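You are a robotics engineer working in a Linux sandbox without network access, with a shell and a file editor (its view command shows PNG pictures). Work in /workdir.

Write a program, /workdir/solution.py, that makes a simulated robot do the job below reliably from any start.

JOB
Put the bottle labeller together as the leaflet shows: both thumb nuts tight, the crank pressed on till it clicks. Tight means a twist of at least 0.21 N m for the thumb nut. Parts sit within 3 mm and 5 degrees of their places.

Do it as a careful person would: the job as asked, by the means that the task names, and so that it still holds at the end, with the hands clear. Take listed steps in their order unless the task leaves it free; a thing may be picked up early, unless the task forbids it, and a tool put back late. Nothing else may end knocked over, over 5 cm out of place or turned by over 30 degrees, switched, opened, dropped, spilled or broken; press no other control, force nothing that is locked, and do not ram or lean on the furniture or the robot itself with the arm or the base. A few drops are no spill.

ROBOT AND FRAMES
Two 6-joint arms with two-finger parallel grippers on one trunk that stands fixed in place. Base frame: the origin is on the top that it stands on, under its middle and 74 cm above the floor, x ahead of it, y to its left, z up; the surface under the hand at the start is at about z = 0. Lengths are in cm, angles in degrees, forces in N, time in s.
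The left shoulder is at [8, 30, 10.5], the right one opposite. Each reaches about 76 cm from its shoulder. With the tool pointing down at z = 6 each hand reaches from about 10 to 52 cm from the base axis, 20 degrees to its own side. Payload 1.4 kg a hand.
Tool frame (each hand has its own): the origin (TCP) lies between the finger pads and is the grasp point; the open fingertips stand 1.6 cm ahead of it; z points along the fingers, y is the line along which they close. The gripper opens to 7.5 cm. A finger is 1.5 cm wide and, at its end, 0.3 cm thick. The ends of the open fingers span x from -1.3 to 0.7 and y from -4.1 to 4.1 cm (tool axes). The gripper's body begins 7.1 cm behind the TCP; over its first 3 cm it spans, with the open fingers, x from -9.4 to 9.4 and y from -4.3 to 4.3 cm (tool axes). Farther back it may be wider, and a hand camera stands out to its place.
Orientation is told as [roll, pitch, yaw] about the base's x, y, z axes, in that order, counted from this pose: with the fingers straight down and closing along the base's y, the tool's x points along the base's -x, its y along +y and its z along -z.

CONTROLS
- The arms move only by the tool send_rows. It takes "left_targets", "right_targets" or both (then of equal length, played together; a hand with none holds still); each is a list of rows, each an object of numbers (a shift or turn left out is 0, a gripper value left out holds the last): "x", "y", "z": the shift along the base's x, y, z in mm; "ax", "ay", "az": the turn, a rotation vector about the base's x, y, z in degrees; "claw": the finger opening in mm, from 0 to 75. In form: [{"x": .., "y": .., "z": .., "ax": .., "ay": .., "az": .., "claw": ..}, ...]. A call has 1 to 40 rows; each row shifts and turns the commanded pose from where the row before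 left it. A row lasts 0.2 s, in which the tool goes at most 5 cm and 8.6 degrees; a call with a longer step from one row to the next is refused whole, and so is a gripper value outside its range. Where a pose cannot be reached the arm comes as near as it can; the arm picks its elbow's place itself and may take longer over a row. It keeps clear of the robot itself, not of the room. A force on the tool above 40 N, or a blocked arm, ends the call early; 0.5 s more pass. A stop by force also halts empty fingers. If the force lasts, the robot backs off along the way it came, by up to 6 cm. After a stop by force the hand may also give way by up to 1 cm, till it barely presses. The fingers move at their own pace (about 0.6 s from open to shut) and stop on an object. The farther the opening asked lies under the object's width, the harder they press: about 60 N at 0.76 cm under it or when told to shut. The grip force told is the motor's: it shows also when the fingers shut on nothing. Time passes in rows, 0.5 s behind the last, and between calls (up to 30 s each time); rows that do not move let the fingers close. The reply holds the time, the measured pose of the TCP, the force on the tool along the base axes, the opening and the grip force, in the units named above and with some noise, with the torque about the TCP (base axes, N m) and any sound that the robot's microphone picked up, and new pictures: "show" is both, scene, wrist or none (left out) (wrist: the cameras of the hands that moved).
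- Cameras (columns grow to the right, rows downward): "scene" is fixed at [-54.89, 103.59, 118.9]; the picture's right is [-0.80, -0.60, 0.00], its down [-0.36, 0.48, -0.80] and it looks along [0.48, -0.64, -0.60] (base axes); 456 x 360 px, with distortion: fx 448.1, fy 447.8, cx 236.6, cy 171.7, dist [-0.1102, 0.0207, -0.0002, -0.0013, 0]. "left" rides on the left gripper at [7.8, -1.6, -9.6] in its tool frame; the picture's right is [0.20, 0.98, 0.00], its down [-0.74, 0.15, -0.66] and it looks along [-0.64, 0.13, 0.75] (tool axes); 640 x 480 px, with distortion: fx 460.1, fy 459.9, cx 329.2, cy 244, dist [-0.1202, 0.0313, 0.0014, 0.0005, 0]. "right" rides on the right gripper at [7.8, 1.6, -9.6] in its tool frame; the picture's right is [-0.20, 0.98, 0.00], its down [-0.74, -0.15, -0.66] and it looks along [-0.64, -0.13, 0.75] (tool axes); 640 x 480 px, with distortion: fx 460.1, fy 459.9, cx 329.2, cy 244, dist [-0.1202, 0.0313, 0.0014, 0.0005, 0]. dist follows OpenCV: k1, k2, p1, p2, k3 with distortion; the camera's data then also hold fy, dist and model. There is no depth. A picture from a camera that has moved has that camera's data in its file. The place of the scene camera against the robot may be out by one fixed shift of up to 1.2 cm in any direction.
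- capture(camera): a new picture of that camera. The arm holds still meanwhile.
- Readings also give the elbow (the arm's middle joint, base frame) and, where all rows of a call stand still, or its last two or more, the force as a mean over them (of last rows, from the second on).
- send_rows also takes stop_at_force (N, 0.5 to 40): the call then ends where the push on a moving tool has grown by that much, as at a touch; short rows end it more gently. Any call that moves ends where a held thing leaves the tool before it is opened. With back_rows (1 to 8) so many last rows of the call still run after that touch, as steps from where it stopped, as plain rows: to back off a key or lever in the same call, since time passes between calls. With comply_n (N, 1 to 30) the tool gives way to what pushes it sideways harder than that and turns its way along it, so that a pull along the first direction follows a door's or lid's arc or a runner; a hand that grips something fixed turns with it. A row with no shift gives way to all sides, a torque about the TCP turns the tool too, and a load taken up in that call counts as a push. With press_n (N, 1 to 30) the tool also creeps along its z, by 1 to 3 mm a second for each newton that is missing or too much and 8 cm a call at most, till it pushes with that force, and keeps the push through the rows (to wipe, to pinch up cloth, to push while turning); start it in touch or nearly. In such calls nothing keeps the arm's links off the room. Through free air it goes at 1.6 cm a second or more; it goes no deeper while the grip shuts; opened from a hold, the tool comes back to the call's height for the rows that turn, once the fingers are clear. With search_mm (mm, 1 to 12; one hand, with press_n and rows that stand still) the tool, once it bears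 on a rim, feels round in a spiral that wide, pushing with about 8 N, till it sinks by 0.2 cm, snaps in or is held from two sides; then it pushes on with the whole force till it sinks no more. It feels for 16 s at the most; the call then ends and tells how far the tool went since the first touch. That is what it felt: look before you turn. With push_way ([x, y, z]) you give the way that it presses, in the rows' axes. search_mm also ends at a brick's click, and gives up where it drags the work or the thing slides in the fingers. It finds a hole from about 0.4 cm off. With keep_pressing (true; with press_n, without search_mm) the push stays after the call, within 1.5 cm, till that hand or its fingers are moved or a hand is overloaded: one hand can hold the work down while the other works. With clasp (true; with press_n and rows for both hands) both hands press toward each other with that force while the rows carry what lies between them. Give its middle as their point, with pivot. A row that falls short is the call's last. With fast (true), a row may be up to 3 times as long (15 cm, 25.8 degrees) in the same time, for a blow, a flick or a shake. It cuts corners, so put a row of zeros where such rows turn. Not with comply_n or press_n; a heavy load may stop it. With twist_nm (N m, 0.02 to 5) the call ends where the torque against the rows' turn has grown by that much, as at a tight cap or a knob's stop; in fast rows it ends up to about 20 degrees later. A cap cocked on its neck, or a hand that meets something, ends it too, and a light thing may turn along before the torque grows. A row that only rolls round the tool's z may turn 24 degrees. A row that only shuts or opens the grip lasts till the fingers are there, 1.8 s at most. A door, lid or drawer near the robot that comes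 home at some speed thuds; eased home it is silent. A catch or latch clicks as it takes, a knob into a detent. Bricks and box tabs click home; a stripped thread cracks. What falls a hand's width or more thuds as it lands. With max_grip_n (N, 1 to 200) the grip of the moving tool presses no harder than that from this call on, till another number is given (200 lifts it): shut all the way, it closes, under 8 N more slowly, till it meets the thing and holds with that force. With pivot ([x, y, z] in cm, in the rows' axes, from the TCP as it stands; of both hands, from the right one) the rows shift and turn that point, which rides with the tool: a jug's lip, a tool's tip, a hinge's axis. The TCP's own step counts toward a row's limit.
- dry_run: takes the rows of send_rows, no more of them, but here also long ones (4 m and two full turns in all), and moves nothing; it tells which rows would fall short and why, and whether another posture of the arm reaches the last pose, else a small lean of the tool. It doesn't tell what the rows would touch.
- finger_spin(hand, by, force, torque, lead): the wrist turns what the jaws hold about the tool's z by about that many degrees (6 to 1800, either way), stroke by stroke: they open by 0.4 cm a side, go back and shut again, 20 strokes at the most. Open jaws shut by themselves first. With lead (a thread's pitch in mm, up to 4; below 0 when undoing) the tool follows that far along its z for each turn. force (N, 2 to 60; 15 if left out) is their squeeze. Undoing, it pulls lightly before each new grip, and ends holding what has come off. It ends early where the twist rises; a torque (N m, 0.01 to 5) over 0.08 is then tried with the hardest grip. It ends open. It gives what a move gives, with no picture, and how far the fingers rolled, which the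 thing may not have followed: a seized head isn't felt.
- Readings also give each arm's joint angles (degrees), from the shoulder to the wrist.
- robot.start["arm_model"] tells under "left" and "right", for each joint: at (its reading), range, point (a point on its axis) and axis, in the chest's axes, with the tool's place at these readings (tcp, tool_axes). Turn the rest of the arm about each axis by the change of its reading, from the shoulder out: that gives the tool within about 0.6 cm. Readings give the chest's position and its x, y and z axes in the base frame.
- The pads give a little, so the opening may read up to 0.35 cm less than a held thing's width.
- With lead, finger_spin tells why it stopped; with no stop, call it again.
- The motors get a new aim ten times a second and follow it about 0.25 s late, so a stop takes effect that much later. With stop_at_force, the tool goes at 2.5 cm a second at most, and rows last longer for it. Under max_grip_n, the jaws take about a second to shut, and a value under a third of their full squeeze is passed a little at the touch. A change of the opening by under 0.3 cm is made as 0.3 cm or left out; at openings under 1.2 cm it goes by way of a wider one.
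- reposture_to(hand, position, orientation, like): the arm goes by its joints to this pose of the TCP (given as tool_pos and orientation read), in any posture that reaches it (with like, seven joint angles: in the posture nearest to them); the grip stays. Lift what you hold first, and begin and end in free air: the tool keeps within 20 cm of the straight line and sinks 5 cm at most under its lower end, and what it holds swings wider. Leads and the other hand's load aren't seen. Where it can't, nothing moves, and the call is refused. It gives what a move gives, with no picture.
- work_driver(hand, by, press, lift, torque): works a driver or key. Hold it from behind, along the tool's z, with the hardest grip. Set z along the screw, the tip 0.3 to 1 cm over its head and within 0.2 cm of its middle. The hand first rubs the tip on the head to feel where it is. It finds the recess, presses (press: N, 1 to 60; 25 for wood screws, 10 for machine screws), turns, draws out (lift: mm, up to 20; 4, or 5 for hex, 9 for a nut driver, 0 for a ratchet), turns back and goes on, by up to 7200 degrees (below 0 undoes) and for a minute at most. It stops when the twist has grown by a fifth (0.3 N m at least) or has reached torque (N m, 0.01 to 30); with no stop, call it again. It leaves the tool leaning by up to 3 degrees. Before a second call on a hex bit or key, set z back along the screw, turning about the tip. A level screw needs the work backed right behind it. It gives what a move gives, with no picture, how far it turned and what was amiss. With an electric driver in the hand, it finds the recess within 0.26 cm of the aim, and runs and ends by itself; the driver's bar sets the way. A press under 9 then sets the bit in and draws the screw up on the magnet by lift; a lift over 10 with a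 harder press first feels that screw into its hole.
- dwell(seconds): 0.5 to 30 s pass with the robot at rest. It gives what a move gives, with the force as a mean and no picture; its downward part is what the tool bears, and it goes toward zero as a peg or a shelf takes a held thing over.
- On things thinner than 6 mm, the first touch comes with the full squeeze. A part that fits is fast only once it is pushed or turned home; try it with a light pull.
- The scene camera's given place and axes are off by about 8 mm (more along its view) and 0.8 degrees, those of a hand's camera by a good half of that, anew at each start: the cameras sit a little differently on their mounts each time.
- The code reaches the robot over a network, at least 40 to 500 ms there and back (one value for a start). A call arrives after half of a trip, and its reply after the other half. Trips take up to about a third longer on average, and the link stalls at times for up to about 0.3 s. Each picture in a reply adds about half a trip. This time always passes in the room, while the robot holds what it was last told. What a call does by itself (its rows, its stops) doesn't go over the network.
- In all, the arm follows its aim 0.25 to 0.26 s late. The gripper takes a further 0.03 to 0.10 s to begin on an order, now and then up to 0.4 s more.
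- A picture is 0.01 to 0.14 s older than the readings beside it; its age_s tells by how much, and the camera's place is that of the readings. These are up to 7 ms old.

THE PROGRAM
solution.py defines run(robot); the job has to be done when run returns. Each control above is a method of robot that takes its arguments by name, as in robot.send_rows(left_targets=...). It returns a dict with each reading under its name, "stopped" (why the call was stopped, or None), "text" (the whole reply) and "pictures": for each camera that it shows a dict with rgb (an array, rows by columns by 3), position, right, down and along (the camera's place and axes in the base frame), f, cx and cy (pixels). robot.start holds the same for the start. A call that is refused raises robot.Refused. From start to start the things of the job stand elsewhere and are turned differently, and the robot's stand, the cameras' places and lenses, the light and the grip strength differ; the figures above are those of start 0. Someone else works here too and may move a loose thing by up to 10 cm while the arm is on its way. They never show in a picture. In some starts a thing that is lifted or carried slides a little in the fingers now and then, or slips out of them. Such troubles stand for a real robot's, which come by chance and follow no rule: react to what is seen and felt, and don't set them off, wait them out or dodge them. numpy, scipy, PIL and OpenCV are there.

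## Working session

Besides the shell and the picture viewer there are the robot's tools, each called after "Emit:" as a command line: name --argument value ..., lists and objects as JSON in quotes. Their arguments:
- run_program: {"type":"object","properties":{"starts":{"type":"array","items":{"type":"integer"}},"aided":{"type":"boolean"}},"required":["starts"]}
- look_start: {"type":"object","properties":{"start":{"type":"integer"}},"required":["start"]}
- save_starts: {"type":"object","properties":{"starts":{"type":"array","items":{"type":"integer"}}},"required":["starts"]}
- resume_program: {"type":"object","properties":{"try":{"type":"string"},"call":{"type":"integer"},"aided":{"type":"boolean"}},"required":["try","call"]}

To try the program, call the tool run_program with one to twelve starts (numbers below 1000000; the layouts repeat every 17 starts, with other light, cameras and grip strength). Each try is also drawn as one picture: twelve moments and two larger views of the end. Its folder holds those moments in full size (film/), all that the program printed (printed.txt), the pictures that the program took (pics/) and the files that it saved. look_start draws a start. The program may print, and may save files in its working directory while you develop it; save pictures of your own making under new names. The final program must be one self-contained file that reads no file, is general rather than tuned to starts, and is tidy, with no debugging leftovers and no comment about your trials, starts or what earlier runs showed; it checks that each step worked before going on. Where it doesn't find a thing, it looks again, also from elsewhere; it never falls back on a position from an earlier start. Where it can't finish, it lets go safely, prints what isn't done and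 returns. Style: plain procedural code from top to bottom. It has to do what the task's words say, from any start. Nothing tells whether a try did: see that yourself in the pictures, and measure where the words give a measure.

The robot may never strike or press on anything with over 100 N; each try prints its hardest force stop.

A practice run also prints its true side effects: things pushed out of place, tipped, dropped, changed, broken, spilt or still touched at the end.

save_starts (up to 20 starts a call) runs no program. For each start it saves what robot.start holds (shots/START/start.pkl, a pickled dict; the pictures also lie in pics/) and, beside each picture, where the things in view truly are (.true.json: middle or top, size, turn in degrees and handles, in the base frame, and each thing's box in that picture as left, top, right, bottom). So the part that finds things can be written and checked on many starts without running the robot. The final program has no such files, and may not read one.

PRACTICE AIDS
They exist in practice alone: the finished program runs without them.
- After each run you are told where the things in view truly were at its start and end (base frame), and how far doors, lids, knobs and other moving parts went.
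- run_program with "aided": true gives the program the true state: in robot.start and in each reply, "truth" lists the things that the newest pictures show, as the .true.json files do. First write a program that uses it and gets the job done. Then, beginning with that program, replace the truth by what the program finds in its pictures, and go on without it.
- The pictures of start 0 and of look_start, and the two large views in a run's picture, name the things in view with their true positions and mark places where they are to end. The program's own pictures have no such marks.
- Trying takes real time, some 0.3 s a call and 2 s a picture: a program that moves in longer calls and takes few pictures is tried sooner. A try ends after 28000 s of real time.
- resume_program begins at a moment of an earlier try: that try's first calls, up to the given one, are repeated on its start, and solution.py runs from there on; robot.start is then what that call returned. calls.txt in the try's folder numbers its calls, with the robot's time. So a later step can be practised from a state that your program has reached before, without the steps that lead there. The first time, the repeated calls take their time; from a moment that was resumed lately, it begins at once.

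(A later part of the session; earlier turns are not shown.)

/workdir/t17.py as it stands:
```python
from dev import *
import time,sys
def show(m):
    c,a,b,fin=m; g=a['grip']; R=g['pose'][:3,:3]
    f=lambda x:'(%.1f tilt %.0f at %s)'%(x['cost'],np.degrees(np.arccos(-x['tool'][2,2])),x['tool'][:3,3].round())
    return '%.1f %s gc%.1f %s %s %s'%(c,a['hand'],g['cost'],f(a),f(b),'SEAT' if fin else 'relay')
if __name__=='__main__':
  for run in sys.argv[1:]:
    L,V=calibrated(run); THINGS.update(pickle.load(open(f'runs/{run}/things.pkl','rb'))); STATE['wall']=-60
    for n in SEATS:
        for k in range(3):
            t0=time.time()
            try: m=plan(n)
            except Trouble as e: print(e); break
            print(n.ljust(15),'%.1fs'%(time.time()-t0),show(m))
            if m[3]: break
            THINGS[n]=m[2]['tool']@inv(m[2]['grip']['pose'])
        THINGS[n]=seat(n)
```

```bash
cd /workdir && cat src/80_planning.py; sed -n 1,230p src/85_handling.py
```

```text
# ---------------------------------------------------------------- grasps
# A grip is a frame of the tool in the part's frame: the fingers close across a point of the part,
# leaning about their closing line. A part's symmetries give further grasps with the same grip.

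PADS = (((0, 0, 0.8), 0), ((0.2, 0, 1.2), 1.2))
TIPS = (((0.45, 0, 1.38), 2.5), ((-0.25, 0, 1.25), 2.5))


def grips(point, width, tilts, yaws=(0,), rolls=(0,), pads=PADS, cost=0.0):
    found = []
    for pad, extra in pads:
        for roll, yaw, tilt in np.radians([(roll, yaw, tilt) for roll in rolls for yaw in yaws for tilt in tilts]):
            pose = frame(about(0, roll) @ about(2, yaw) @ about(1, tilt) @ DOWN, point) @ shift(*-np.array(pad))
            found.append(dict(pose=pose, width=width, open=min(7.5, width + 1.8), cost=cost + extra + 1.2 * abs(tilt)))
    return found


def symmetries(count, height=None):
    """Turns about a part's axis, also with the part upside down if a height is given."""
    turns = frame(about(2, np.arange(count) * 2 * np.pi / count))
    return turns if height is None else np.vstack([turns, turns @ frame(about(1, np.pi), (0, 0, height))])


SLIGHT, STEEP = (0, -12, 12, -24, 24, -36, 36), (0, -15, 15, -30, 30, -42, 42, -52, 52, -62, 62, -75, 75, -90, 90)
HANDLING = {
    'reel plate': dict(grips=grips((0, 0, 1.55), 3.7, SLIGHT), same=symmetries(24), force=40),
    'label reel': dict(grips=grips((0, 0, 3.4), 5.8, STEEP), same=symmetries(24, 4.5), force=20),
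    'reel cover': dict(grips=grips((0, 0, 1.95), 2.58, SLIGHT), same=symmetries(24), force=40),
    'thumb nut': dict(grips=grips((0, 0, 1.05), 2.96, STEEP), same=symmetries(24), force=40),
    'guide roller': dict(grips=grips((0, 0, 4.0), 2.2, STEEP), same=symmetries(24, 5), force=50),
    'press roller': dict(grips=grips((0, 0, 4.0), 3.2, STEEP), same=symmetries(24, 5), force=50),
    'bridge bar': dict(grips=grips((0, 0, 0.5), 2.6, SLIGHT, (90,)), same=symmetries(2, 0.8), force=60, twist=0.03),
    'peel plate': dict(grips=grips((0, 0, 4.6), 0.5, SLIGHT) + grips((0, 0, 4.6), 4.0, STEEP, (90,), cost=1.0)
                       + grips((0, 0.1, 4.6), 4.0, STEEP, (90, -90), pads=TIPS),
                       same=symmetries(2, 5.6), force=50, twist=0.04, hop=0.11),
    'winding spool': dict(grips=grips((0, 0, 5.25), 5.2, STEEP[:11], range(0, 90, 15)), same=symmetries(4, 5.4), force=60, twist=0.2),
    'crank': dict(grips=grips((0, 0, 1.3), 2.4, (0,), (0, 180)) + grips((4, 0, 3.3), 1.52, STEEP, (90, -90))
                  + grips((0, 0, 0.95), 1.9, SLIGHT, (0, 180), (90, -90)),
                  same=symmetries(1), force=60),
}
RELAY_COST = 5.0


def handling(name):
    return HANDLING[name.rstrip(' 12')]


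def way_out(tool):
    """The steepest way that lies in the plane of the fingers."""
    closing = tool[..., :3, 1]
    return unit(UP - closing * closing[..., 2:])


def canonical(name, T):
    """The same pose, with a round part turned about its axis so that its y axis lies level."""
    if len(handling(name)['same']) < 24 or T[2, 2] ** 2 > 0.9999:
        return T
    return T @ frame(about(2, np.arctan2(T[2, 1], T[2, 0])))


def view_cost(name, eyes):
    """How badly the place where a part enters shows from these eyes: too flat, too steep or behind something."""
    mouth = apply(seat(name), entry_of(name) * UP)
    rays = unit(eyes - mouth)
    slope = np.degrees(np.arcsin(rays[:, 2]))
    gaps = gap_to_things(mouth + np.arange(2, 9)[:, None, None] * rays, [name]).min(0)
    return np.maximum(35 - slope, 0) / 12 + np.maximum(slope - 62, 0) / 12 + np.clip(1.2 - gaps, 0, 1.5)


def rate_grasps(name, T, seated=False):
    """For each hand and grip, the cost of the best grasp of a part that lies at T, and the tool's pose for it."""
    how, known, rated = handling(name), THINGS.get(name), []
    heights = (0, 1.5, entry_of(name) + HOVER if seated else 3.5)
    swivels = seated and name == 'crank'
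    THINGS[name], same = T, symmetries(24) if swivels else how['same']
    tools = canonical(name, T) @ same @ np.array([grip['pose'] for grip in how['grips']])[:, None]
    widths = np.array([grip['open'] for grip in how['grips']])
    for hand in ARM:
        poses = frame(t=np.array(heights)[:, None, None, None] * way_out(tools)) @ tools
        q, margin = solve(hand, poses)
        across = tools[..., 1, 3] > 8 if hand == 'right' else tools[..., 1, 3] < -16
        fair = (margin.min(0) > 3) & (tools[..., 2, 2] < -0.3) & (np.abs(tools[..., 2, 1]) < 0.5) & ~across
        costs = np.where(fair, 6 / np.maximum(margin.min(0), 3) + 2 * np.abs(tools[..., 2, 1]), np.inf)
        costs += 0.5 * swivels * np.abs(yaw_of(same))
        if seated:
            costs[fair] += view_cost(name, (poses[-1] @ ARM[hand]['mount'])[fair][:, :3, 3])
        for level in q:
            for width in set(widths):
                among = np.isfinite(costs) & (widths == width)[:, None]
                if among.any():
                    gaps = clearance(hand, level[among], width, [name] * swivels)
                    costs[among] += np.where(gaps > 0.03, 0.4 / (np.clip(gaps, 0, 0.8) + 0.1) - 0.44, np.inf)
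        rated += [dict(hand=hand, grip=grip, cost=row.min(), tool=choices[row.argmin()])
                  for grip, row, choices in zip(how['grips'], costs, tools)]
    THINGS[name] = known
    if known is None:
        del THINGS[name]
    return rated


def best_move(source, target):
    """The cheapest way to take a part from one pose to another with one grip: its cost and both grasps."""
    return min(((a['cost'] + b['cost'] + a['grip']['cost'], a, b) for a, b in zip(source, target)), key=lambda m: m[0])


def free_spots(name, count=2):
    """Level, free places on the table between the arms, where a part can be set down."""
    xy, shape = grid(14, 30, -30, 6, 1), shape_of(name)
    reach = norm(corners(shape)[:, :2] - middle_of(shape)[:2], axis=1).max() + 0.8
    level = np.ptp(ground(xy[:, None] + reach * circle(0, 0, 1, 0, 0.4)[:, :2]), axis=1) == 0
    room = gap_to_things(np.c_[xy, np.full(len(xy), 6.0)], skip=[name]) + np.minimum(
        gap_to_things(np.c_[xy, np.full(len(xy), 2.0)], skip=[name], table=False) - reach, 4)
    merit, spots = np.where(level, room - 0.25 * norm(xy - (20, -8), axis=1), -99), []
    for _ in range(count):
        best = xy[merit.argmax()]
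        merit[norm(xy - best, axis=1) < 7] = -99
        spots.append(np.r_[best, ground(best[None])])
    return spots


def resting_at(name, R, spot):
    rim = corners(shape_of(name)) @ R.T
    return frame(R, spot - np.r_[(R @ middle_of(shape_of(name)))[:2], rim[:, 2].min()])


def nut_stroke(name):
    """The right tool's poses on a seated nut along the longest turn that the arm can make, and where to come in."""
    grip = handling(name)['grips'][0]
    tools = seat(name) @ frame(about(2, -np.radians(np.arange(0, 720, 6)))) @ grip['pose']
    q, margin = solve('right', frame(t=np.outer((0, 1.2, 4), UP))[:, None] @ tools)
    gaps = clearance('right', q[0], grip['open'], [name, 'deck', 'reel cover', 'bridge bar'])
    run = max(np.split(np.arange(120), np.flatnonzero((margin[:2].min(0) < 3.5) | (gaps < 0.3))), key=len)[1:]
    if len(run) < 12:
        raise Trouble('the right hand has no room to turn the %s' % name)
    return tools[run], np.argmax(np.minimum(margin[2, run[:-8]], 9) - 0.02 * np.arange(len(run) - 8))


def plan(name):
    """The next move of a part: the grasp where it lies, the grasp where it goes, and whether that is its seat."""
    T, goal = THINGS[name], seat(name)
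    here = rate_grasps(name, T)
    there = rate_grasps(name, goal, seated=True)
    if 'nut' in name:
        stroke, way_in = nut_stroke(name)
        for grasp in there:
            square = grasp['grip'] is handling(name)['grips'][0] and grasp['hand'] == 'right'
            grasp.update(cost=0 if square else np.inf, tool=stroke[way_in])
    best = (*best_move(here, there), True)
    spots = free_spots(name)
    stands = []
    if best[0] > RELAY_COST + 2 and name not in ('crank', 'peel plate'):
        yaws = [0] if is_round(shape_of(name)) else np.radians([0, 45, 90, 135])
        for pose in [resting_at(name, about(2, yaw), spot) for spot in spots for yaw in yaws]:
            grasps = rate_grasps(name, pose)
            stands.append((grasps, best_move(grasps, there)[0] + RELAY_COST))
            cost, take, put = best_move(here, grasps)
            best = min(best, (cost + stands[-1][1], take, put, False), key=lambda move: move[0])
    if best[0] > (2 if stands else 1) * RELAY_COST + 4 and abs(T[2, 2]) < 0.5:
        lying = T[:3, :3] if name == 'crank' else upright(T[:3, :3] @ unit(T[2, :3] * (1, 1, 0))) @ T[:3, :3]
        for yaw in np.radians(np.arange(0, 360, 30)):
            grasps = rate_grasps(name, resting_at(name, about(2, yaw) @ lying, spots[0]))
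            rest = min(best_move(grasps, target)[0] + cost for target, cost in stands + [(there, 0)])
            cost, take, put = best_move(here, grasps)
            best = min(best, (cost + RELAY_COST + rest, take, put, False), key=lambda move: move[0])
    if not np.isfinite(best[0]):
        raise Trouble('no grasp was found for the %s' % name)
    return best


# ---------------------------------------------------------------- handling parts

HOPS = ((0, 0), (-1, 0), (1, 0), (0, 1), (0, -1), (-2, 0), (2, 0))


def score_in(name, T, view):
    _, share, count, _ = fit(name, T, [view], (3, 2), [0.03] * 3 + [0.003] * 3, 1.5)
    return share * agreement(name, T, [view]) if count > 15 else None


def grips_width(hand, width):
    return -min(0.7, 0.8 * width) < opening(hand) - width < 0.4


def is_holding(hand):
    return bool(ARM[hand]['load']) and grips_width(hand, ARM[hand]['load']['grip']['width'])


def held_pose(hand):
    return true_pose(hand) @ ARM[hand]['load']['pose']


def shut(hand, force):
    send(hand, [ARM[hand]['aim']] * 5, claw=0, max_grip_n=force)


def release(hand, width):
    send(hand, [ARM[hand]['aim']] * 3, claw=width, max_grip_n=200)


def approach(name, hand, tool, width):
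    """Brings the hand near its pose at a part and takes a last look. Returns that pose, put right."""
    on_part, way = inv(THINGS[name]) @ tool, way_out(tool)
    make_room(hand)
    travel(hand, solve(hand, shift(*3.5 * way) @ tool)[0], width)
    home_in(hand, tool, way, (3.0, 2.6))
    view = look(hand)
    T = fit(name, THINGS[name], [view], (20, 14, 9, 6, 4, 3, 2), [0.5, 0.5, 0.04, 0.01, 0.01, 0.01], 0.01,
            view['T'][:3, :3])[0]
    score = score_in(name, T, view)
    note('approach', name, score=score, moved=change(THINGS[name], T, centre(name)), view=view, items=[(name, T)])
    if score is not None and score < 0.25:
        raise Trouble('the %s is no longer where it was' % name)
    THINGS[name] = levelled(name, T)
    return THINGS[name] @ on_part


def grip_part(name, grasp):
    """Closes the fingers on a part where it is."""
    hand, grip = grasp['hand'], grasp['grip']
    tool = approach(name, hand, grasp['tool'], grip['open'])
    home_in(hand, tool, way_out(tool), (2.1, 1.6, 1.0, 0.4, 0.1, 0))
    shut(hand, handling(name)['force'])
    off = (inv(true_pose(hand)) @ tool)[:3, 3] * (1, 0, 1)
    note('closed', name, width=opening(hand), off=off, force=STATE['reply'][hand + '_finger_force'])
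    if not grips_width(hand, grip['width']):
        raise Trouble('the fingers missed the %s' % name)
    ARM[hand]['load'] = dict(name=name, grip=grip, pose=shift(*off) @ inv(grip['pose']))
    STATE['last seen'][name] = centre(name)
    del THINGS[name]


def see_load(hand, view):
    """Finds how the part sits in the fingers, where it may have slid or turned."""
    load, tool = ARM[hand]['load'], view['tool']
    if not is_holding(hand):
        raise Trouble('the %s has slipped out of the fingers' % load['name'])
    sink = unit(tool[2, :3] * (-1, 0, -1))
    slips = [np.zeros(6)] + [np.r_[far * sink, 0, 0, 0] for far in (-0.5, 0.5, 1.0)] \
        + [np.r_[0, 0, 0, 0, angle, 0] for angle in (-0.3, -0.15, 0.15, 0.3)]
    fits = [fit(load['name'], tool @ nudged(load['pose'], slip, np.array([0, 0, 0.8])), [view], (14, 9, 6, 4, 3, 2),
                [0.1, 0.05, 0.1, 0.01, 0.03, 0.01], 0.01, tool[:3, :3]) for slip in slips]
    T, share, count, _ = fits[np.argmax([found[1] - 0.06 * slip.any() for found, slip in zip(fits, slips)])]
    note('load', load['name'], share=share, count=count, all=np.array([f[1] for f in fits]), moved=change(load['pose'], inv(tool) @ T, load['pose'][:3, 3]), view=view, items=[(load['name'], T)])
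    if share > 0.35:
        load['pose'] = inv(tool) @ turned_to_bore(load['name'], T, [view])


def see_deck(view):
    """The deck's pose as it shows from here."""
    T, share, count = deck_in(view)
    note('deck', 'deck', share=share, count=count, moved=change(THINGS['deck'], T, centre('deck')), view=view, items=[('deck', T)])
    if count > 120 and share < 0.22:
        STATE['deck lost'] = True
        raise Trouble('the deck is no longer where it was')
    return T if share > 0.3 else THINGS['deck']


def sag(hand):
    """How far the aim lies under the tool; this is what makes the tool press."""
    return true_pose(hand)[2, 3] - aimed(hand)[2, 3]


def bearing(hand):
    return STATE['reply'][hand + '_force'][2]


def height_over(hand, T):
    return held_pose(hand)[2, 3] - T[2, 3]


def lower(hand, T, free, top=np.inf):
    """Lowers the held part towards the pose T till it bears on something. Returns how high over T it is then.

    Free is the arm's sag with nothing under the part. The steps grow once the part is below the height top.
    """
    while not (sag(hand) > free + 0.4 and bearing(hand) > 3.5 or sag(hand) > free + 1.3 or height_over(hand, T) < -0.6):
        if height_over(hand, T) < 0.1 and (bearing(hand) > 2 or sag(hand) > free + 0.8):
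            break
        push(hand, 0.6 if bearing(hand) < 2 and 0.6 < height_over(hand, T) < top - 0.3 else 0.3)
        note('lower', '', height=height_over(hand, T), sag=sag(hand) - free, miss=miss(hand, T @ inv(ARM[hand]['load']['pose']), ARM[hand]['load']['pose'][:3, 3]), force=np.array(STATE['reply'][hand + '_force']))
    return height_over(hand, T)


def ease_off(hand):
    """Takes the push off what the hand bears on."""
    for _ in range(4):
        if bearing(hand) > 2.5:
            push(hand, -min(0.1 * bearing(hand), 1.5))


def wiggle(hand, radius, twist):
    """Rubs the held part round in a circle on what it bears on, and twists it to and fro."""
    start, before, point = aimed(hand), true_pose(hand), ARM[hand]['load']['pose'][:3, 3]
    a = np.linspace(0, 2 * np.pi, 15)
    moves = np.c_[radius * np.cos(a), radius * np.sin(a), 0 * a, 0 * a, 0 * a, twist * np.sin(2 * a)]
    q, margin = solve(hand, np.array([nudged(start, x, apply(start, point)) for x in moves] + [start]))
    if margin.min() < -1.5 or not send(hand, q):
        raise Trouble('the %s hand was stopped' % hand)
    went = change(before, true_pose(hand), apply(before, point))
    note('wiggle', '', radius=radius, went=went, force=np.array(STATE['reply'][hand + '_force']))
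    if went[2] < -0.15:
        correct(hand, went * (1, 1, 0, 0, 0, 1), point)


def let_go(hand):
    load = ARM[hand]['load']
    ease_off(hand)
    THINGS[load['name']], ARM[hand]['load'] = held_pose(hand), None
    release(hand, load['grip']['open'])
    rise(hand, way_out(aimed(hand)), 3.0)


def set_down(grasp):
    """Sets the held part down on the table."""
    hand, load = grasp['hand'], ARM[grasp['hand']]['load']
    rest = grasp['tool'] @ inv(grasp['grip']['pose'])
    travel(hand, solve(hand, shift(z=2.5) @ grasp['tool'])[0])
    see_load(hand, look(hand))
    home_in(hand, rest @ inv(load['pose']), UP, (1.8, 1.2, 0.6), load['pose'][:3, 3])
    lower(hand, rest, sag(hand))
    let_go(hand)


def bring_over(name, grasp):
    """Brings the held part over its pin. Returns the pose of its seat as it shows, and the line of sight to the pin."""
    hand, entry = grasp['hand'], entry_of(name)
    load = ARM[hand]['load']
    on_deck = inv(THINGS['deck']) @ grasp['tool'] @ inv(grasp['grip']['pose'])
    goal = THINGS['deck'] @ on_deck
    travel(hand, solve(hand, shift(z=entry + HOVER) @ grasp['tool'])[0])
    for heights in ((1.4, 1.2), (1.0, 0.8)):
        home_in(hand, goal @ inv(load['pose']), UP, entry + np.array(heights), load['pose'][:3, 3])
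        view = look(hand)
        see_load(hand, view)
        goal = see_deck(view) @ on_deck
    return goal, apply(seat(name), entry * UP) - view['T'][:3, 3]


def line_up(hand, T):
    """Brings the held part just over the pose T, and exactly in line with it."""
    load = ARM[hand]['load']
    for _ in range(8):
        if height_over(hand, T) < 0.45:
            push(hand, -0.4)
    for height in (0.65, 0.5, 0.35, 0.25, 0.2, 0.15):
        x = miss(hand, T @ inv(load['pose']), load['pose'][:3, 3])
        note('over', '', miss=x)
        if height < 0.3 and norm(x[:2]) < 0.05 or x[2] > -0.1:
            break
        correct(hand, np.r_[0.8 * x[:2], np.clip(x[2] + height, -0.3, -0.05), 0.5 * x[3:]], load['pose'][:3, 3])


def work_down(name, hand, goal, top, enough):
    """Lowers the held part from over the height top, wiggling it where it sticks. Returns its first and last height."""
    line_up(hand, shift(z=top) @ goal)
    free = sag(hand)
    first = height = lower(hand, goal, free, top)
    for count, radius in enumerate((0.25, 0.3, 0.45, 0.6, 0.45)):
        if height < enough or count and height > top - 0.35:
            break
        wiggle(hand, radius, handling(name).get('twist', 0.12) * (1 + 0.25 * count))
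        height = lower(hand, goal, free, top)
    return first, height


def insert(name, grasp):
    """Puts the held part on its pin and lowers it as far as it goes.

    Sight tells least along its own line, so a part that lands on the rim is tried farther along that line
    first: the height at which it landed tells which way.
    """
    hand, entry = grasp['hand'], entry_of(name)
    enough = entry - 0.3 if 'nut' in name or name == 'crank' else 0.25
    STATE['clicked'] = False
    for spacing in np.array([1, 1.5, 0.7]) * handling(name).get('hop', 0.18):
        goal, sight_line = bring_over(name, grasp)
        along = unit(sight_line * (1, 1, 0))
        first, height = work_down(name, hand, goal, entry, enough)
        lead = np.clip((first - entry) * (sight_line @ along) / sight_line[2], -0.3, 0.3)
        for ahead, aside in HOPS:
            if height < max(enough, entry - 0.6):
                break
            hop = (lead + spacing * ahead) * along + spacing * aside * np.cross(UP, along)
            note('hop', name, lead=lead, hop=hop, height=height - entry)
            height = work_down(name, hand, shift(*hop) @ goal, max(first, entry), enough)[1]
        if height < enough:
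            if 'nut' in name:
                turn_along(twisted(aimed(hand), 6 * np.arange(1, 8)), twist_nm=0.2)
            return let_go(hand)
        ease_off(hand)
        rise(hand)
    raise Trouble('the %s did not go onto its place' % name)


# ---------------------------------------------------------------- nuts and crank

def turn_along(poses, **options):
```

```bash
cd /workdir && sed -n 231,460p src/85_handling.py; cat hooks.py resume.py ed.py lg.sh
```

```text
    """Turns the right hand through these poses. Returns whether the twist stopped it."""
    q, margin = solve('right', poses)
    before = true_pose('right')
    ran = margin.min() > -1.5 and send('right', q, **options)
    note('turn', '', ran=ran, went=change(before, true_pose('right'), before[:3, 3]), moment=np.array(STATE['reply']['right_moment']), force=np.array(STATE['reply']['right_force']), width=opening('right'))
    if not ran and 'torque' not in (STATE['reply']['stopped'] or ''):
        raise Trouble('the right hand was stopped while it turned')
    return not ran


def twisted(T, degrees):
    """The pose turned clockwise about its own upright, for each of the angles."""
    return frame(about(2, -np.radians(degrees)) @ T[:3, :3], T[:3, 3])


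def twist():
    return STATE['reply']['right_moment'][2]


def turn_to(stroke, goal):
    """Turns the open right hand, where it is, to one of the stroke's directions."""
    at = np.argmax([np.trace(tool[:3, :3].T @ aimed('right')[:3, :3]) for tool in stroke])
    way = np.linspace(at, goal, abs(goal - at) + 1).astype(int)
    turn_along(shift(*aimed('right')[:3, 3] - stroke[at, :3, 3]) @ stroke[way])


def tighten(idle):
    """Turns the gripped nut on, a degree at a time. Returns whether its twist has grown enough over the idle one."""
    for _ in range(36):
        turn_along(twisted(aimed('right'), np.array([1.0, 1.0, 1.0])))
        if twist() > idle + TIGHT:
            return True
    return False


def screw(name):
    """Runs a nut down its thread, stroke by stroke, and tightens it."""
    hand, grip = 'right', handling(name)['grips'][0]
    (stroke, way_in), over = nut_stroke(name), np.clip(off_seat(name, THINGS[name])[1], 0, 0.9)
    tool = approach(name, hand, shift(z=over) @ stroke[way_in], grip['width'] + 1.4)
    stroke = shift(*(tool - stroke[way_in])[:2, 3], 0.1) @ stroke
    home_in(hand, stroke[way_in], UP, over + np.array([2.1, 1.5, 0.9, 0.4, 0.2]))
    idle, seated, turns = [0.08], False, (len(stroke) - 1) / 60
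    for count in range(int(10 / turns)):
        turn_to(stroke, 0)
        home_in(hand, stroke[0], UP, max(over - LEAD * turns * count, 0) + np.array([0.05, 0]))
        shut(hand, 40 if seated else 12)
        if not grips_width(hand, grip['width']):
            raise Trouble('the fingers missed the %s' % name)
        if seated and tighten(np.median(idle)):
            print('The %s is tight at %.2f N m.' % (name, twist() - np.median(idle)))
            STATE['fastened'].add(name)
            break
        if not seated:
            push(hand, 0.15)
        seated = not seated and turn_along(shift(*aimed(hand)[:3, 3] - stroke[0, :3, 3]) @ stroke[1:], twist_nm=0.2)
        if not seated:
            idle.append(twist())
        release(hand, grip['width'] + 1.4)
    release(hand, grip['width'] + 1.4)
    turn_to(stroke, way_in)
    THINGS[name] = seat(name)
    rise(hand, UP, 3.0)


def crank_angle(T, deck):
    return np.degrees(yaw_of(inv(deck) @ T))


def fasten_crank():
    """Takes the crank on its shaft by the hub, turns it to where the leaflet has it and presses it till it clicks."""
    name, hand = 'crank', 'right'
    angle, options = crank_angle(THINGS[name], THINGS['deck']), []
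    for grip in handling(name)['grips'][:2]:
        for share in (1, 0.5):
            tools = twisted(THINGS[name] @ grip['pose'], np.linspace(0, share * angle, 12))
            q, margin = solve(hand, frame(t=np.outer((0, 3.5), UP))[:, None] @ tools)
            room = min(margin.min() / 4, clearance(hand, q[0], grip['open'], [name, 'deck', 'winding spool']).min(), 1.5)
            options.append((room + 2 * share * (room > 0.3), share, dict(hand=hand, grip=grip, tool=tools[0])))
    _, share, grasp = max(options, key=lambda option: option[0])
    note('crank', name, angle=angle, options=np.array([o[0] for o in options]))
    grip_part(name, grasp)
    angle *= share
    for _ in range(3):
        if abs(angle) > 1 and turn_along(twisted(aimed(hand), np.linspace(0, angle, int(abs(angle) / 5) + 2)[1:]), twist_nm=0.4):
            break
        view = look(hand)
        see_load(hand, view)
        angle = crank_angle(held_pose(hand), see_deck(view)) * (share == 1)
    if share == 1:
        press(hand)
    if STATE['clicked']:
        STATE['fastened'].add(name)
    let_go(hand)


def press(hand):
    """Pushes the held part straight down, harder and harder, till something clicks."""
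    free, start = sag(hand), true_pose(hand)
    while not STATE['clicked'] and bearing(hand) < 34 and sag(hand) < free + 6:
        aside = 0.04 * np.array(STATE['reply'][hand + '_force'][:2])
        correct(hand, np.r_[aside, -0.35, 0, 0, 0], np.zeros(3), 0.3)
        off = miss(hand, start, np.zeros(3))
        note('press', '', miss=off, sag=sag(hand) - free, force=np.array(STATE['reply'][hand + '_force']))
        if norm(off[:2]) > 1.2 or off[2] > 2:
            break
    slide(hand, shift(z=-free) @ true_pose(hand), 0.4)


# ---------------------------------------------------------------- the job

def is_on_pin(name, T):
    beside, over, lean = off_seat(name, T)
    return beside < 0.5 and over < entry_of(name) - 0.1 and lean < 0.2


def is_done(name):
    beside, over, lean = off_seat(name, THINGS[name])
    note('check', name, beside=beside, over=over, lean=np.degrees(lean))
    fast = name in STATE['fastened'] or not ('nut' in name or name == 'crank')
    if name == 'crank' and abs(crank_angle(THINGS[name], THINGS['deck'])) > 4:
        return False
    return fast and beside < 0.3 and abs(over) < 0.27 and lean < np.radians(4.5)


def mount(name):
    """Takes a part to its seat, by way of the table if it has to be gripped anew, and sees that it sits there."""
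    if STATE.pop('deck lost', False):
        find_again('deck')
    hand = side_of(name)
    for _ in range(7):
        locate(name, hand)
        if is_done(name):
            THINGS[name] = seat(name)
            return
        hand = 'right'
        if 'nut' in name and is_on_pin(name, THINGS[name]):
            screw(name)
        elif name == 'crank' and is_on_pin(name, THINGS[name]):
            fasten_crank()
        else:
            _, source, target, final = plan(name)
            note('plan', name, hand=source['hand'], final=final, costs=np.array([source['cost'], target['cost'], source['grip']['cost']]), tilts=np.degrees(np.arccos(-0.99999 * np.array([source['tool'][2, 2], target['tool'][2, 2]]))), at=centre(name))
            grip_part(name, source)
            rise(source['hand'])
            if final:
                insert(name, target)
                hand = source['hand']
            else:
                set_down(target)
    raise Trouble('the %s does not come to sit in its place' % name)


def put_aside(hand):
    """Sets the held part down on a free spot, upright or else as it hangs."""
    load, R = ARM[hand]['load'], held_pose(hand)[:3, :3]
    rise(hand)
    for way in (upright(R[:, 2] * np.sign(R[2, 2])) @ R, R):
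        grasps = [grasp for spot in free_spots(load['name']) for yaw in np.radians([0, -60, 60])
                  for grasp in rate_grasps(load['name'], resting_at(load['name'], about(2, yaw) @ way, spot))
                  if grasp['hand'] == hand and grasp['grip'] is load['grip'] and np.isfinite(grasp['cost'])]
        if grasps:
            return set_down(min(grasps, key=lambda grasp: grasp['cost']))
    raise Trouble('no place was found to set the %s down' % load['name'])


def free_hand(hand, attempt):
    """Empties a hand and lifts it clear. A part that is on its pin is left there."""
    load = ARM[hand]['load']
    if not is_holding(hand):
        if load:
            STATE['last seen'][load['name']], ARM[hand]['load'] = held_pose(hand)[:3, 3], None
        release(hand, opening(hand) + 1.5)
        rise(hand, way_out(aimed(hand)))
    elif is_on_pin(load['name'], held_pose(hand)):
        let_go(hand)
    elif attempt < 2:
        put_aside(hand)
    else:
        lower(hand, np.eye(4), sag(hand))
        let_go(hand)


def recover():
    for hand in ARM:
        for attempt in range(4):
            try:
                free_hand(hand, attempt)
                break
            except Trouble as trouble:
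                print(trouble)


def managed(step, attempts, *arguments):
    """Tries a step again after each trouble. Returns whether it got done."""
    for _ in range(attempts):
        try:
            step(*arguments)
            return True
        except Trouble as trouble:
            print(trouble)
            note('trouble', '', text=str(trouble) + ' | ' + str(STATE['reply']['stopped']))
            recover()
    return False


def run(robot):
    STATE.update({'robot': robot, 'reply': robot.start, 'wall': -58.5, 'unseen height': 9.5, 'sightings': [],
                  'last seen': {}, 'fastened': set(), 'clicked': False})
    for hand in PARKED:
        set_up_arm(hand, robot.start)
    left = list(SEATS)
    if managed(survey, 2):
        while left and managed(mount, 5, left[0]):
            left.pop(0)
    for hand in ARM:
        managed(park, 2, hand)
    print('Not in place: ' + ', '.join(left) if left else 'The labeller is put together.')


# ---------------------------------------------------------------- DEV
import pickle, time, traceback, copy
_LOG, _PICS, _N = [], [], [0]
def _fmt(k, v):
    if isinstance(v, np.ndarray) and v.shape == (6,): v = v * [10, 10, 10, 57.3, 57.3, 57.3]; return k + '=[' + ' '.join('%.1f' % x for x in v) + ']'
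    if isinstance(v, np.ndarray): return k + '=[' + ' '.join('%.2f' % x for x in v.ravel()) + ']'
    if isinstance(v, (float, np.floating)): return '%s=%.2f' % (k, v)
    return '%s=%s' % (k, v)
def note(tag, name, view=None, items=(), **k):
    line = '%4d %6.0f %s %s ' % (_N[0], STATE['reply']['time_s'], tag, name) + ' '.join(_fmt(a, b) for a, b in k.items())
    if view is not None:
        line += ' pic%d' % view['id']; _PICS[view['id']].setdefault('items', []).extend(items)
    open('log.txt', 'a').write(line + '\n')
_make_view = make_view
def make_view(hand, picture):
    v = _make_view(hand, picture); v['id'] = len(_PICS)
    _PICS.append(dict(hand=hand, picture={**picture, 'rgb': cv2.imencode('.jpg', picture['rgb'], [1, 97, cv2.IMWRITE_JPEG_SAMPLING_FACTOR, cv2.IMWRITE_JPEG_SAMPLING_FACTOR_444])[1]}, width=v['width'], call=_N[0],
                      load=v['load'] and dict(name=v['load']['name'], pose=v['load']['pose'].copy()), things=dict(THINGS)))
    return v
class _Robot:
    def __init__(s, r): s.r = r; s.start = r.start; s.Refused = r.Refused
    def __getattr__(s, n):
        def f(**k):
            _N[0] += 1; r = getattr(s.r, n)(**k)
            _LOG.append(dict(n=_N[0], control=n, args=k, aim={h: ARM[h]['aim'].copy() for h in ARM}, reply={a: b for a, b in r.items() if a != 'pictures'}))
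            extra = {a: b for a, b in r.items() if b is not None and not a.startswith(('left_', 'right_', 'chest', 'left joints', 'right joints')) and a not in ('time_s', 'text', 'pictures', 'truth')}
            if extra and n != 'capture': open('log.txt', 'a').write('%4d ! %s\n' % (_N[0], extra))
            return r
        return f
def _dump(robot):
    pickle.dump(dict(log=_LOG, pics=_PICS, arm={h: {k: v for k, v in a.items() if k != 'view'} for h, a in ARM.items()}, things=THINGS, wall=STATE['wall'], snap=_SNAP), open('dev.pkl', 'wb'))
_SNAP, _RESUME = {}, None
_mount = mount
def _state():
    return pickle.dumps(dict(arm={h: {k: ({a: b for a, b in v.items() if a in ('hand', 'f', 'c', 'width', 'load', 'q', 'inside', 'T', 'tool')} if k == 'view' else v) for k, v in a.items()} for h, a in ARM.items()},
        things=THINGS, state={k: v for k, v in STATE.items() if k not in ('robot', 'reply', 'sightings')}))
def mount(name):
    if not any(a['load'] for a in ARM.values()): _SNAP[name, _N[0]] = _state()
    note('mount', name, real=time.time() - _T0[0]); _dump(None)
    _mount(name)
_T0 = [0]
def _resumed(robot):
    import zlib, base64
    name, n, blob = _RESUME; S = pickle.loads(zlib.decompress(base64.b64decode(blob))); _N[0] = n
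    ARM.update(S['arm']); THINGS.update(S['things']); STATE.update(S['state'], robot=robot, reply=robot.start)
    left = list(SEATS)[list(SEATS).index(name):]
    left = [n for n in left if n not in globals().get('_SKIP', ())][:globals().get('_COUNT', 99)]
    while left and managed(mount, globals().get('_TRIES', 5), left[0]): left.pop(0)
    for hand in ARM: managed(park, 2, hand)
    print('left', left)
_run = run
def run(robot):
    t0 = _T0[0] = time.time()
    try: (_resumed if _RESUME else _run)(_Robot(robot))
    except Exception: print(traceback.format_exc()[-1500:])
    finally: _dump(robot); print('real %.0f s, %d calls, %d pics' % (time.time() - t0, _N[0], len(_PICS)))
import sys,pickle,zlib,base64,subprocess
run,name=sys.argv[1:3]; extra=sys.argv[3:]
S=pickle.load(open(f'/workdir/runs/{run}/dev.pkl','rb'))['snap']
key=[k for k in S if k[0]==name or str(k[1])==name][0]
open('/tmp/res.py','w').write('_RESUME = %r\n'%((key[0],key[1],base64.b64encode(zlib.compress(S[key])).decode()),)+'\n'.join(extra)+'\n')
subprocess.run(['./build.sh','/tmp/res.py']); print('resume at call',key)
import re
def sub(f,a,b):
    f=F(f); s=open(f).read(); assert s.count(a)>=1,(f,a); open(f,'w').write(s.replace(a,b,1))
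def F(f):
    import glob; return glob.glob('/workdir/src/%s*.py'%f)[0]
def func(f,name,new):
    f=F(f); s=open(f).read(); m=re.search(r'^def %s\(.*?(?=\n\n\n|\n?\Z)'%name,s,re.S|re.M); assert m,(f,name)
    rest=s[m.end():]
    open(f,'w').write(s[:m.start()]+new.strip('\n')+(rest if new.strip() else rest.lstrip('\n')))
#!/bin/bash
grep -v -E "^(left_|right_(elbow|joint|moment|mean|force|finger)|chest|right joints|left joints)" runs/$1/log.txt | cut -c1-200
```

```bash
cd /workdir && cat t28.py; cat sh.py; cat dev.py | head -60; cat build.sh; ls runs; cat layouts.py
```

```text
from dev import *
import json,glob,sys,time
from t17 import show
def layout(s):
    T={}
    for f in glob.glob(f'shots/{s}/pics/*.true.json'):
        for t in json.load(open(f))['things']: T[(t['name'],tuple(t['centre']))]=t
    return list(T.values())
def setup(s,D):
    L=layout(s); THINGS.clear(); THINGS['deck']=shift(34.5,-20 if s==13 else -15)
    for t in L:
        y=np.radians((t['yaw']+45)%90-45); c=t['centre']
        if t['name']=='labeller deck': THINGS['deck']=frame(about(2,y),(c[0],c[1],0))
        if t['name']=='parts board': THINGS['right board' if c[1]<-20 else 'left board']=frame(about(2,y),(c[0],c[1],0))
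    if 'right board' in THINGS: THINGS['holders']=THINGS['right board']
    THINGS['leaflet']=D['things']['leaflet']
    return {t['name']:t for t in L}
def chain(n):
    out=[]
    for k in range(3):
        try: m=plan(n)
        except Trouble as e: out.append('FAIL'); break
        out.append('%s%.1f(%.0f>%.0f)'%('S' if m[3] else 'r',m[0],*[np.degrees(np.arccos(-.9999*x['tool'][2,2])) for x in m[1:3]])+('e%.0f'%np.degrees(np.arcsin(unit((m[2]['tool']@ARM[m[2]['hand']]['mount'])[:3,3]-seat(n)[:3,3])[2])) +' y%.0f'%np.degrees(yaw_of(m[2]['tool']@inv(m[2]['grip']['pose'])))*(n=='crank') if m[3] else ''))
        if m[3]: break
        THINGS[n]=m[2]['tool']@inv(m[2]['grip']['pose'])
    return ' '.join(out)
if __name__=='__main__':
  D=load_run('011_start1'); rng=np.random.default_rng(int(sys.argv[1]))
  for h in ARM: ARM[h]['load']=None
  for s in range(int(sys.argv[1]),17,2):
    L=setup(s,D); row=[str(s),str(THINGS['deck'][:2,3].round())]
    if 'holders' not in THINGS: print(s,'no board'); continue
    for n in SEATS:
        if 'nut' in n:
            st,i=nut_stroke(n); row.append('%d deg m%.0f'%(6*len(st),solve('right',shift(z=3.2)@st[i])[1]))
        if n=='peel plate':
            THINGS[n]=THINGS['holders']@HELD_ON_BOARD[n]; row.append('peel '+chain(n))
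            THINGS[n]=resting_at(n,about(2,rng.uniform(0,7))@upright((0,1,0)),np.array([20.,-10,0])); row.append('flat '+chain(n))
        if n=='crank':
          for k in range(3):
            c=np.array(L['crank']['centre'],float); c[2]=ground(c[None,:2])[0]
            for _ in range(50):
                T=resting_at(n,about(2,rng.uniform(0,7))@upright((0.1,rng.choice([-1,1]),0)),c)
                THINGS.pop(n,None)
                if gap_to_things(apply(T,corners(SHAPES[n])),['right board'],False).min()>0.2: break
            THINGS[n]=T; row.append('crank '+chain(n))
        THINGS[n]=seat(n)
    print(' | '.join(row),flush=True)
from dev import *
import sys
a=sys.argv[2:]; k=dict(x.split('=') for x in a if '=' in x); ids=[]
for x in a:
    if '=' not in x: ids+=list(range(int(x.split('-')[0]),int(x.split('-')[-1])+1))
show(sys.argv[1],ids,**{n:eval(v) for n,v in k.items()})
import glob,pickle,cv2,numpy as np
from mont import mont
np.set_printoptions(precision=2,suppress=True,linewidth=200)
for f in sorted(glob.glob('/workdir/src/*.py')): exec(compile(open(f).read(),f,'exec'))
def draw(v,items,s=1,crop=None,gain=1.5):
    im=cv2.resize(np.clip(v['rgb']*float(gain),0,255).astype(np.uint8),None,fx=s,fy=s,interpolation=cv2.INTER_CUBIC); c=None
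    for name,T in items:
        u=outline(v,name,T)[1]
        if c is None: c=project(v,apply(T,middle_of(shape_of(name))))*s
        for a in np.rint((u+.5)*s-.5).astype(int): im[max(a[1],0):a[1]+1+(s>2),max(a[0],0):a[0]+1+(s>2)]=(255,0,255)
    if crop: im=cv2.getRectSubPix(im,(crop,crop),(float(round(c[0]))+.5,float(round(c[1]))+.5))
    return im
def explore_views(run):
    L=pickle.load(open(f'/workdir/runs/{run}/log.pkl','rb')); THINGS.clear()
    STATE.update({'reply':L[0],'wall':-59,'unseen height':0})
    for h in('right','left'): set_up_arm(h,L[0])
    V=[]
    for r in L[1:]:
        STATE['reply']=r['read']; h=r['hand']; v=make_view(h,r['pictures'][h]); v.update(tag=r['tag'],of=r.get('of'),truth=r['truth'])
        if r['tag']=='park': ARM[h]['mount'],s=fit_mount(v); place_view(v); print(h,'mount',s.round(2),change(ARM[h]['told'],ARM[h]['mount'],ARM[h]['told'][:3,3]))
        V.append(v)
    return L,V
def calibrated(run):
    L,V=explore_views(run); A,T=pickle.load(open(f'/workdir/runs/{run}/cal.pkl','rb')); ARM.update(A); THINGS.update(T)
    for v in V: place_view(v)
    return L,V
def note(*a,**k): pass
def load_run(run):
    D=pickle.load(open(f'/workdir/runs/{run}/dev.pkl','rb')); ARM.clear(); ARM.update(D['arm']); THINGS.clear(); THINGS.update(D['things'])
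    STATE.update({'wall':D['wall'],'unseen height':0,'sightings':[],'last seen':{}}); STATE['D']=D
    return D
def view_at(i,restore=True):
    p=STATE['D']['pics'][i]; h=p['hand']; STATE['reply']={h+'_gripper_width':p['width']}; ARM[h]['load']=p['load']
    v=make_view(h,{**p['picture'],'rgb':cv2.imdecode(p['picture']['rgb'],1)}); v['id']=i; v['items']=p.get('items',[]); v['call']=p['call']
    if restore: THINGS.clear(); THINGS.update(p['things'])
    return v
def show(run,ids,cols=3,s=1,crop=None,allthings=False,gain=1.4,plain=False):
    load_run(run); ims=[]
    for i in ids:
        v=view_at(i); it=list(THINGS.items()) if allthings else v['items']
        if crop and not it: it=[('deck',THINGS['deck'])]
        im=draw(v,[] if plain else it,s,crop,gain) if s>=1 else cv2.resize(draw(v,it,1,None,gain),None,fx=s,fy=s,interpolation=cv2.INTER_AREA)
        cv2.putText(im,str(i),(5,20),0,.7,(255,255,0),2); ims.append(im)
    mont(ims,cols,gain=1)
#!/bin/bash
cd /workdir; cat src/*.py hooks.py "$@" > solution.py; python -c "import ast;ast.parse(open('solution.py').read())"; python -m pyflakes solution.py 2>/dev/null; wc -l solution.py
002_start1
003_start0
004_start0
005_start0
005_start15
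005_start5
005_start9
006_start3
007_start14
007_start8
007_start9
008_start14
008_start16
008_start9
009_start14
010_start14
011_start1
011_start14
import json,glob
for s in range(17):
    T={}
    for f in glob.glob(f'shots/{s}/pics/*.true.json'):
        for t in json.load(open(f))['things']: T[(t['name'],tuple(t['centre']))]=t
    print(s,'|',' ; '.join(f"{t['name'].replace('thumb ','').replace('reel p','p').replace('reel c','c').replace(' roller','').replace('winding ','').replace('label ','')} {t['centre'][0]:.0f},{t['centre'][1]:.0f},{t['centre'][2]}"+(f" T{t['tilt']} y{t['yaw']:.0f}" if t['tilt']>2 else '') for k,t in sorted(T.items()) if t['name'] not in('leaflet','parts board','labeller deck','peel plate','bridge bar')))
```

View /workdir/start0/pics/000_scene.png

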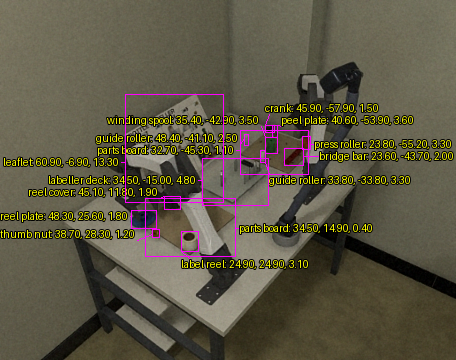

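```bash
cd /workdir && python resume.py 011_start1 crank && sed -n 1360,1366p runs/011_start1/calls.txt | cut -c1-200; head -3 runs/011_start1/calls.txt | cut -c1-200; ./lg.sh 011_start1 | grep -n -E "mount|trouble" | tail -20
```

```text
1904 solution.py
resume at call ('crank', 1363)
1360 2559.9 s send_rows
1361 2560.0 s capture
1362 2566.2 s send_rows
1363 2566.3 s capture
1364 2570.6 s send_rows
1365 2570.7 s capture
1366 2576.8 s send_rows
1 5.2 s send_rows
2 5.3 s capture
3 9.2 s send_rows
399: 896   1589 mount bridge bar real=824.75
427: 946   1686 mount thumb nut 2 real=865.24
464:1040   1871 trouble  text=the right hand was stopped on its way | None
465:1043   1875 mount thumb nut 2 real=942.40
483:1155   2202 trouble  text=the right hand was stopped while it turned a nut | stopped in row 33 (right hand): the held thing left the tool; the commanded pose is now the measured one
484:1159   2207 mount thumb nut 2 real=1138.28
494:1203 ! {'stopped': 'stopped in row 13 (right hand): the torque grew by the amount asked; the commanded pose is now the measured one', 'stopped in row 13 (right hand)': 'the torque grew by the amount a
496:1209 ! {'stopped': 'stopped in row 6 (right hand): the torque grew by the amount asked; the commanded pose is now the measured one', 'stopped in row 6 (right hand)': 'the torque grew by the amount ask
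502:1218   2342 mount peel plate real=1194.83
562:1308   2484 mount winding spool real=1286.32
599:1363   2566 mount crank real=1330.36
603:1369   2580 trouble  text=no grasp was found for the crank | None
604:1373   2586 mount crank real=1337.92
608:1380   2605 trouble  text=no grasp was found for the crank | None
609:1384   2611 mount crank real=1346.42
613:1391   2627 trouble  text=no grasp was found for the crank | None
614:1395   2633 mount crank real=1354.36
619:1402   2647 trouble  text=no grasp was found for the crank | None
620:1406   2652 mount crank real=1362.13
624:1413   2670 trouble  text=no grasp was found for the crank | None
```

Emit:
resume_program --try "011_start1" --call 1363

```text
start 1: the program ran to its end; ended at 4748 s after 1615 calls; force stops 0; side effects: none; picture: runs/012_start1/film.png
truly, at the start (base frame, cm): reel plate middle [39.8, 24.0, 1.9], turned -81.0 degrees; label reel middle [25.0, 23.7, 3.1], turned -122.0 degrees; reel cover middle [42.5, 11.1, 1.9], turned -81.0 degrees; guide roller middle [18.3, -53.5, 1.1], turned -80.0 degrees; guide roller middle [36.4, -32.2, 3.3], turned 90.0 degrees; press roller middle [27.1, -54.3, 3.3], turned -102.0 degrees; bridge bar middle [24.8, -44.0, 2.0], turned -84.0 degrees; peel plate middle [42.3, -53.4, 3.6], turned -84.0 degrees; winding spool middle [47.6, -54.2, 3.5], turned -34.0 degrees; thumb nut middle [28.5, 7.6, 1.5], turned -121.0 degrees; crank middle [38.6, -43.6, 1.8], turned -130.0 degrees; parts board middle [34.7, 16.9, 0.4], turned -81.0 degrees; parts board middle [33.9, -45.1, 1.1], turned -84.0 degrees
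truly, at the end (base frame, cm): reel plate middle [36.3, -7.9, 2.7], turned -97.0 degrees; label reel middle [36.3, -7.9, 4.2], turned 147.0 degrees; reel cover middle [36.3, -7.9, 7.0], turned -97.0 degrees; guide roller middle [29.6, -18.2, 4.1], turned -149.0 degrees; guide roller middle [29.5, -14.6, 4.1], turned 163.0 degrees; press roller middle [29.5, -25.4, 4.1], turned 168.0 degrees; bridge bar middle [29.5, -20.0, 7.2], turned 89.0 degrees; peel plate middle [36.6, -26.0, 4.5], turned 0.0 degrees; winding spool middle [38.0, -19.5, 4.3], turned 90.0 degrees; thumb nut middle [36.3, -7.8, 8.8], turned -148.0 degrees; thumb nut middle [29.5, -21.8, 8.3], turned -179.0 degrees; crank middle [39.8, -19.5, 9.3], turned -90.0 degrees; parts board middle [33.9, -45.1, 1.1], turned -84.0 degrees; labeller deck middle [34.5, -15.0, 4.8], turned -90.0 degrees; parts board middle [34.7, 16.9, 0.4], turned -81.0 degrees; leaflet middle [61.9, -15.6, 13.3], turned -89.0 degrees
the crank does not come to sit in its place
the crank does not come to sit in its place
the crank does not come to sit in its place
the crank does not come to sit in its place
the crank does not come to sit in its place
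left ['crank']
real 2074 s, 2978 calls, 242 pics
```

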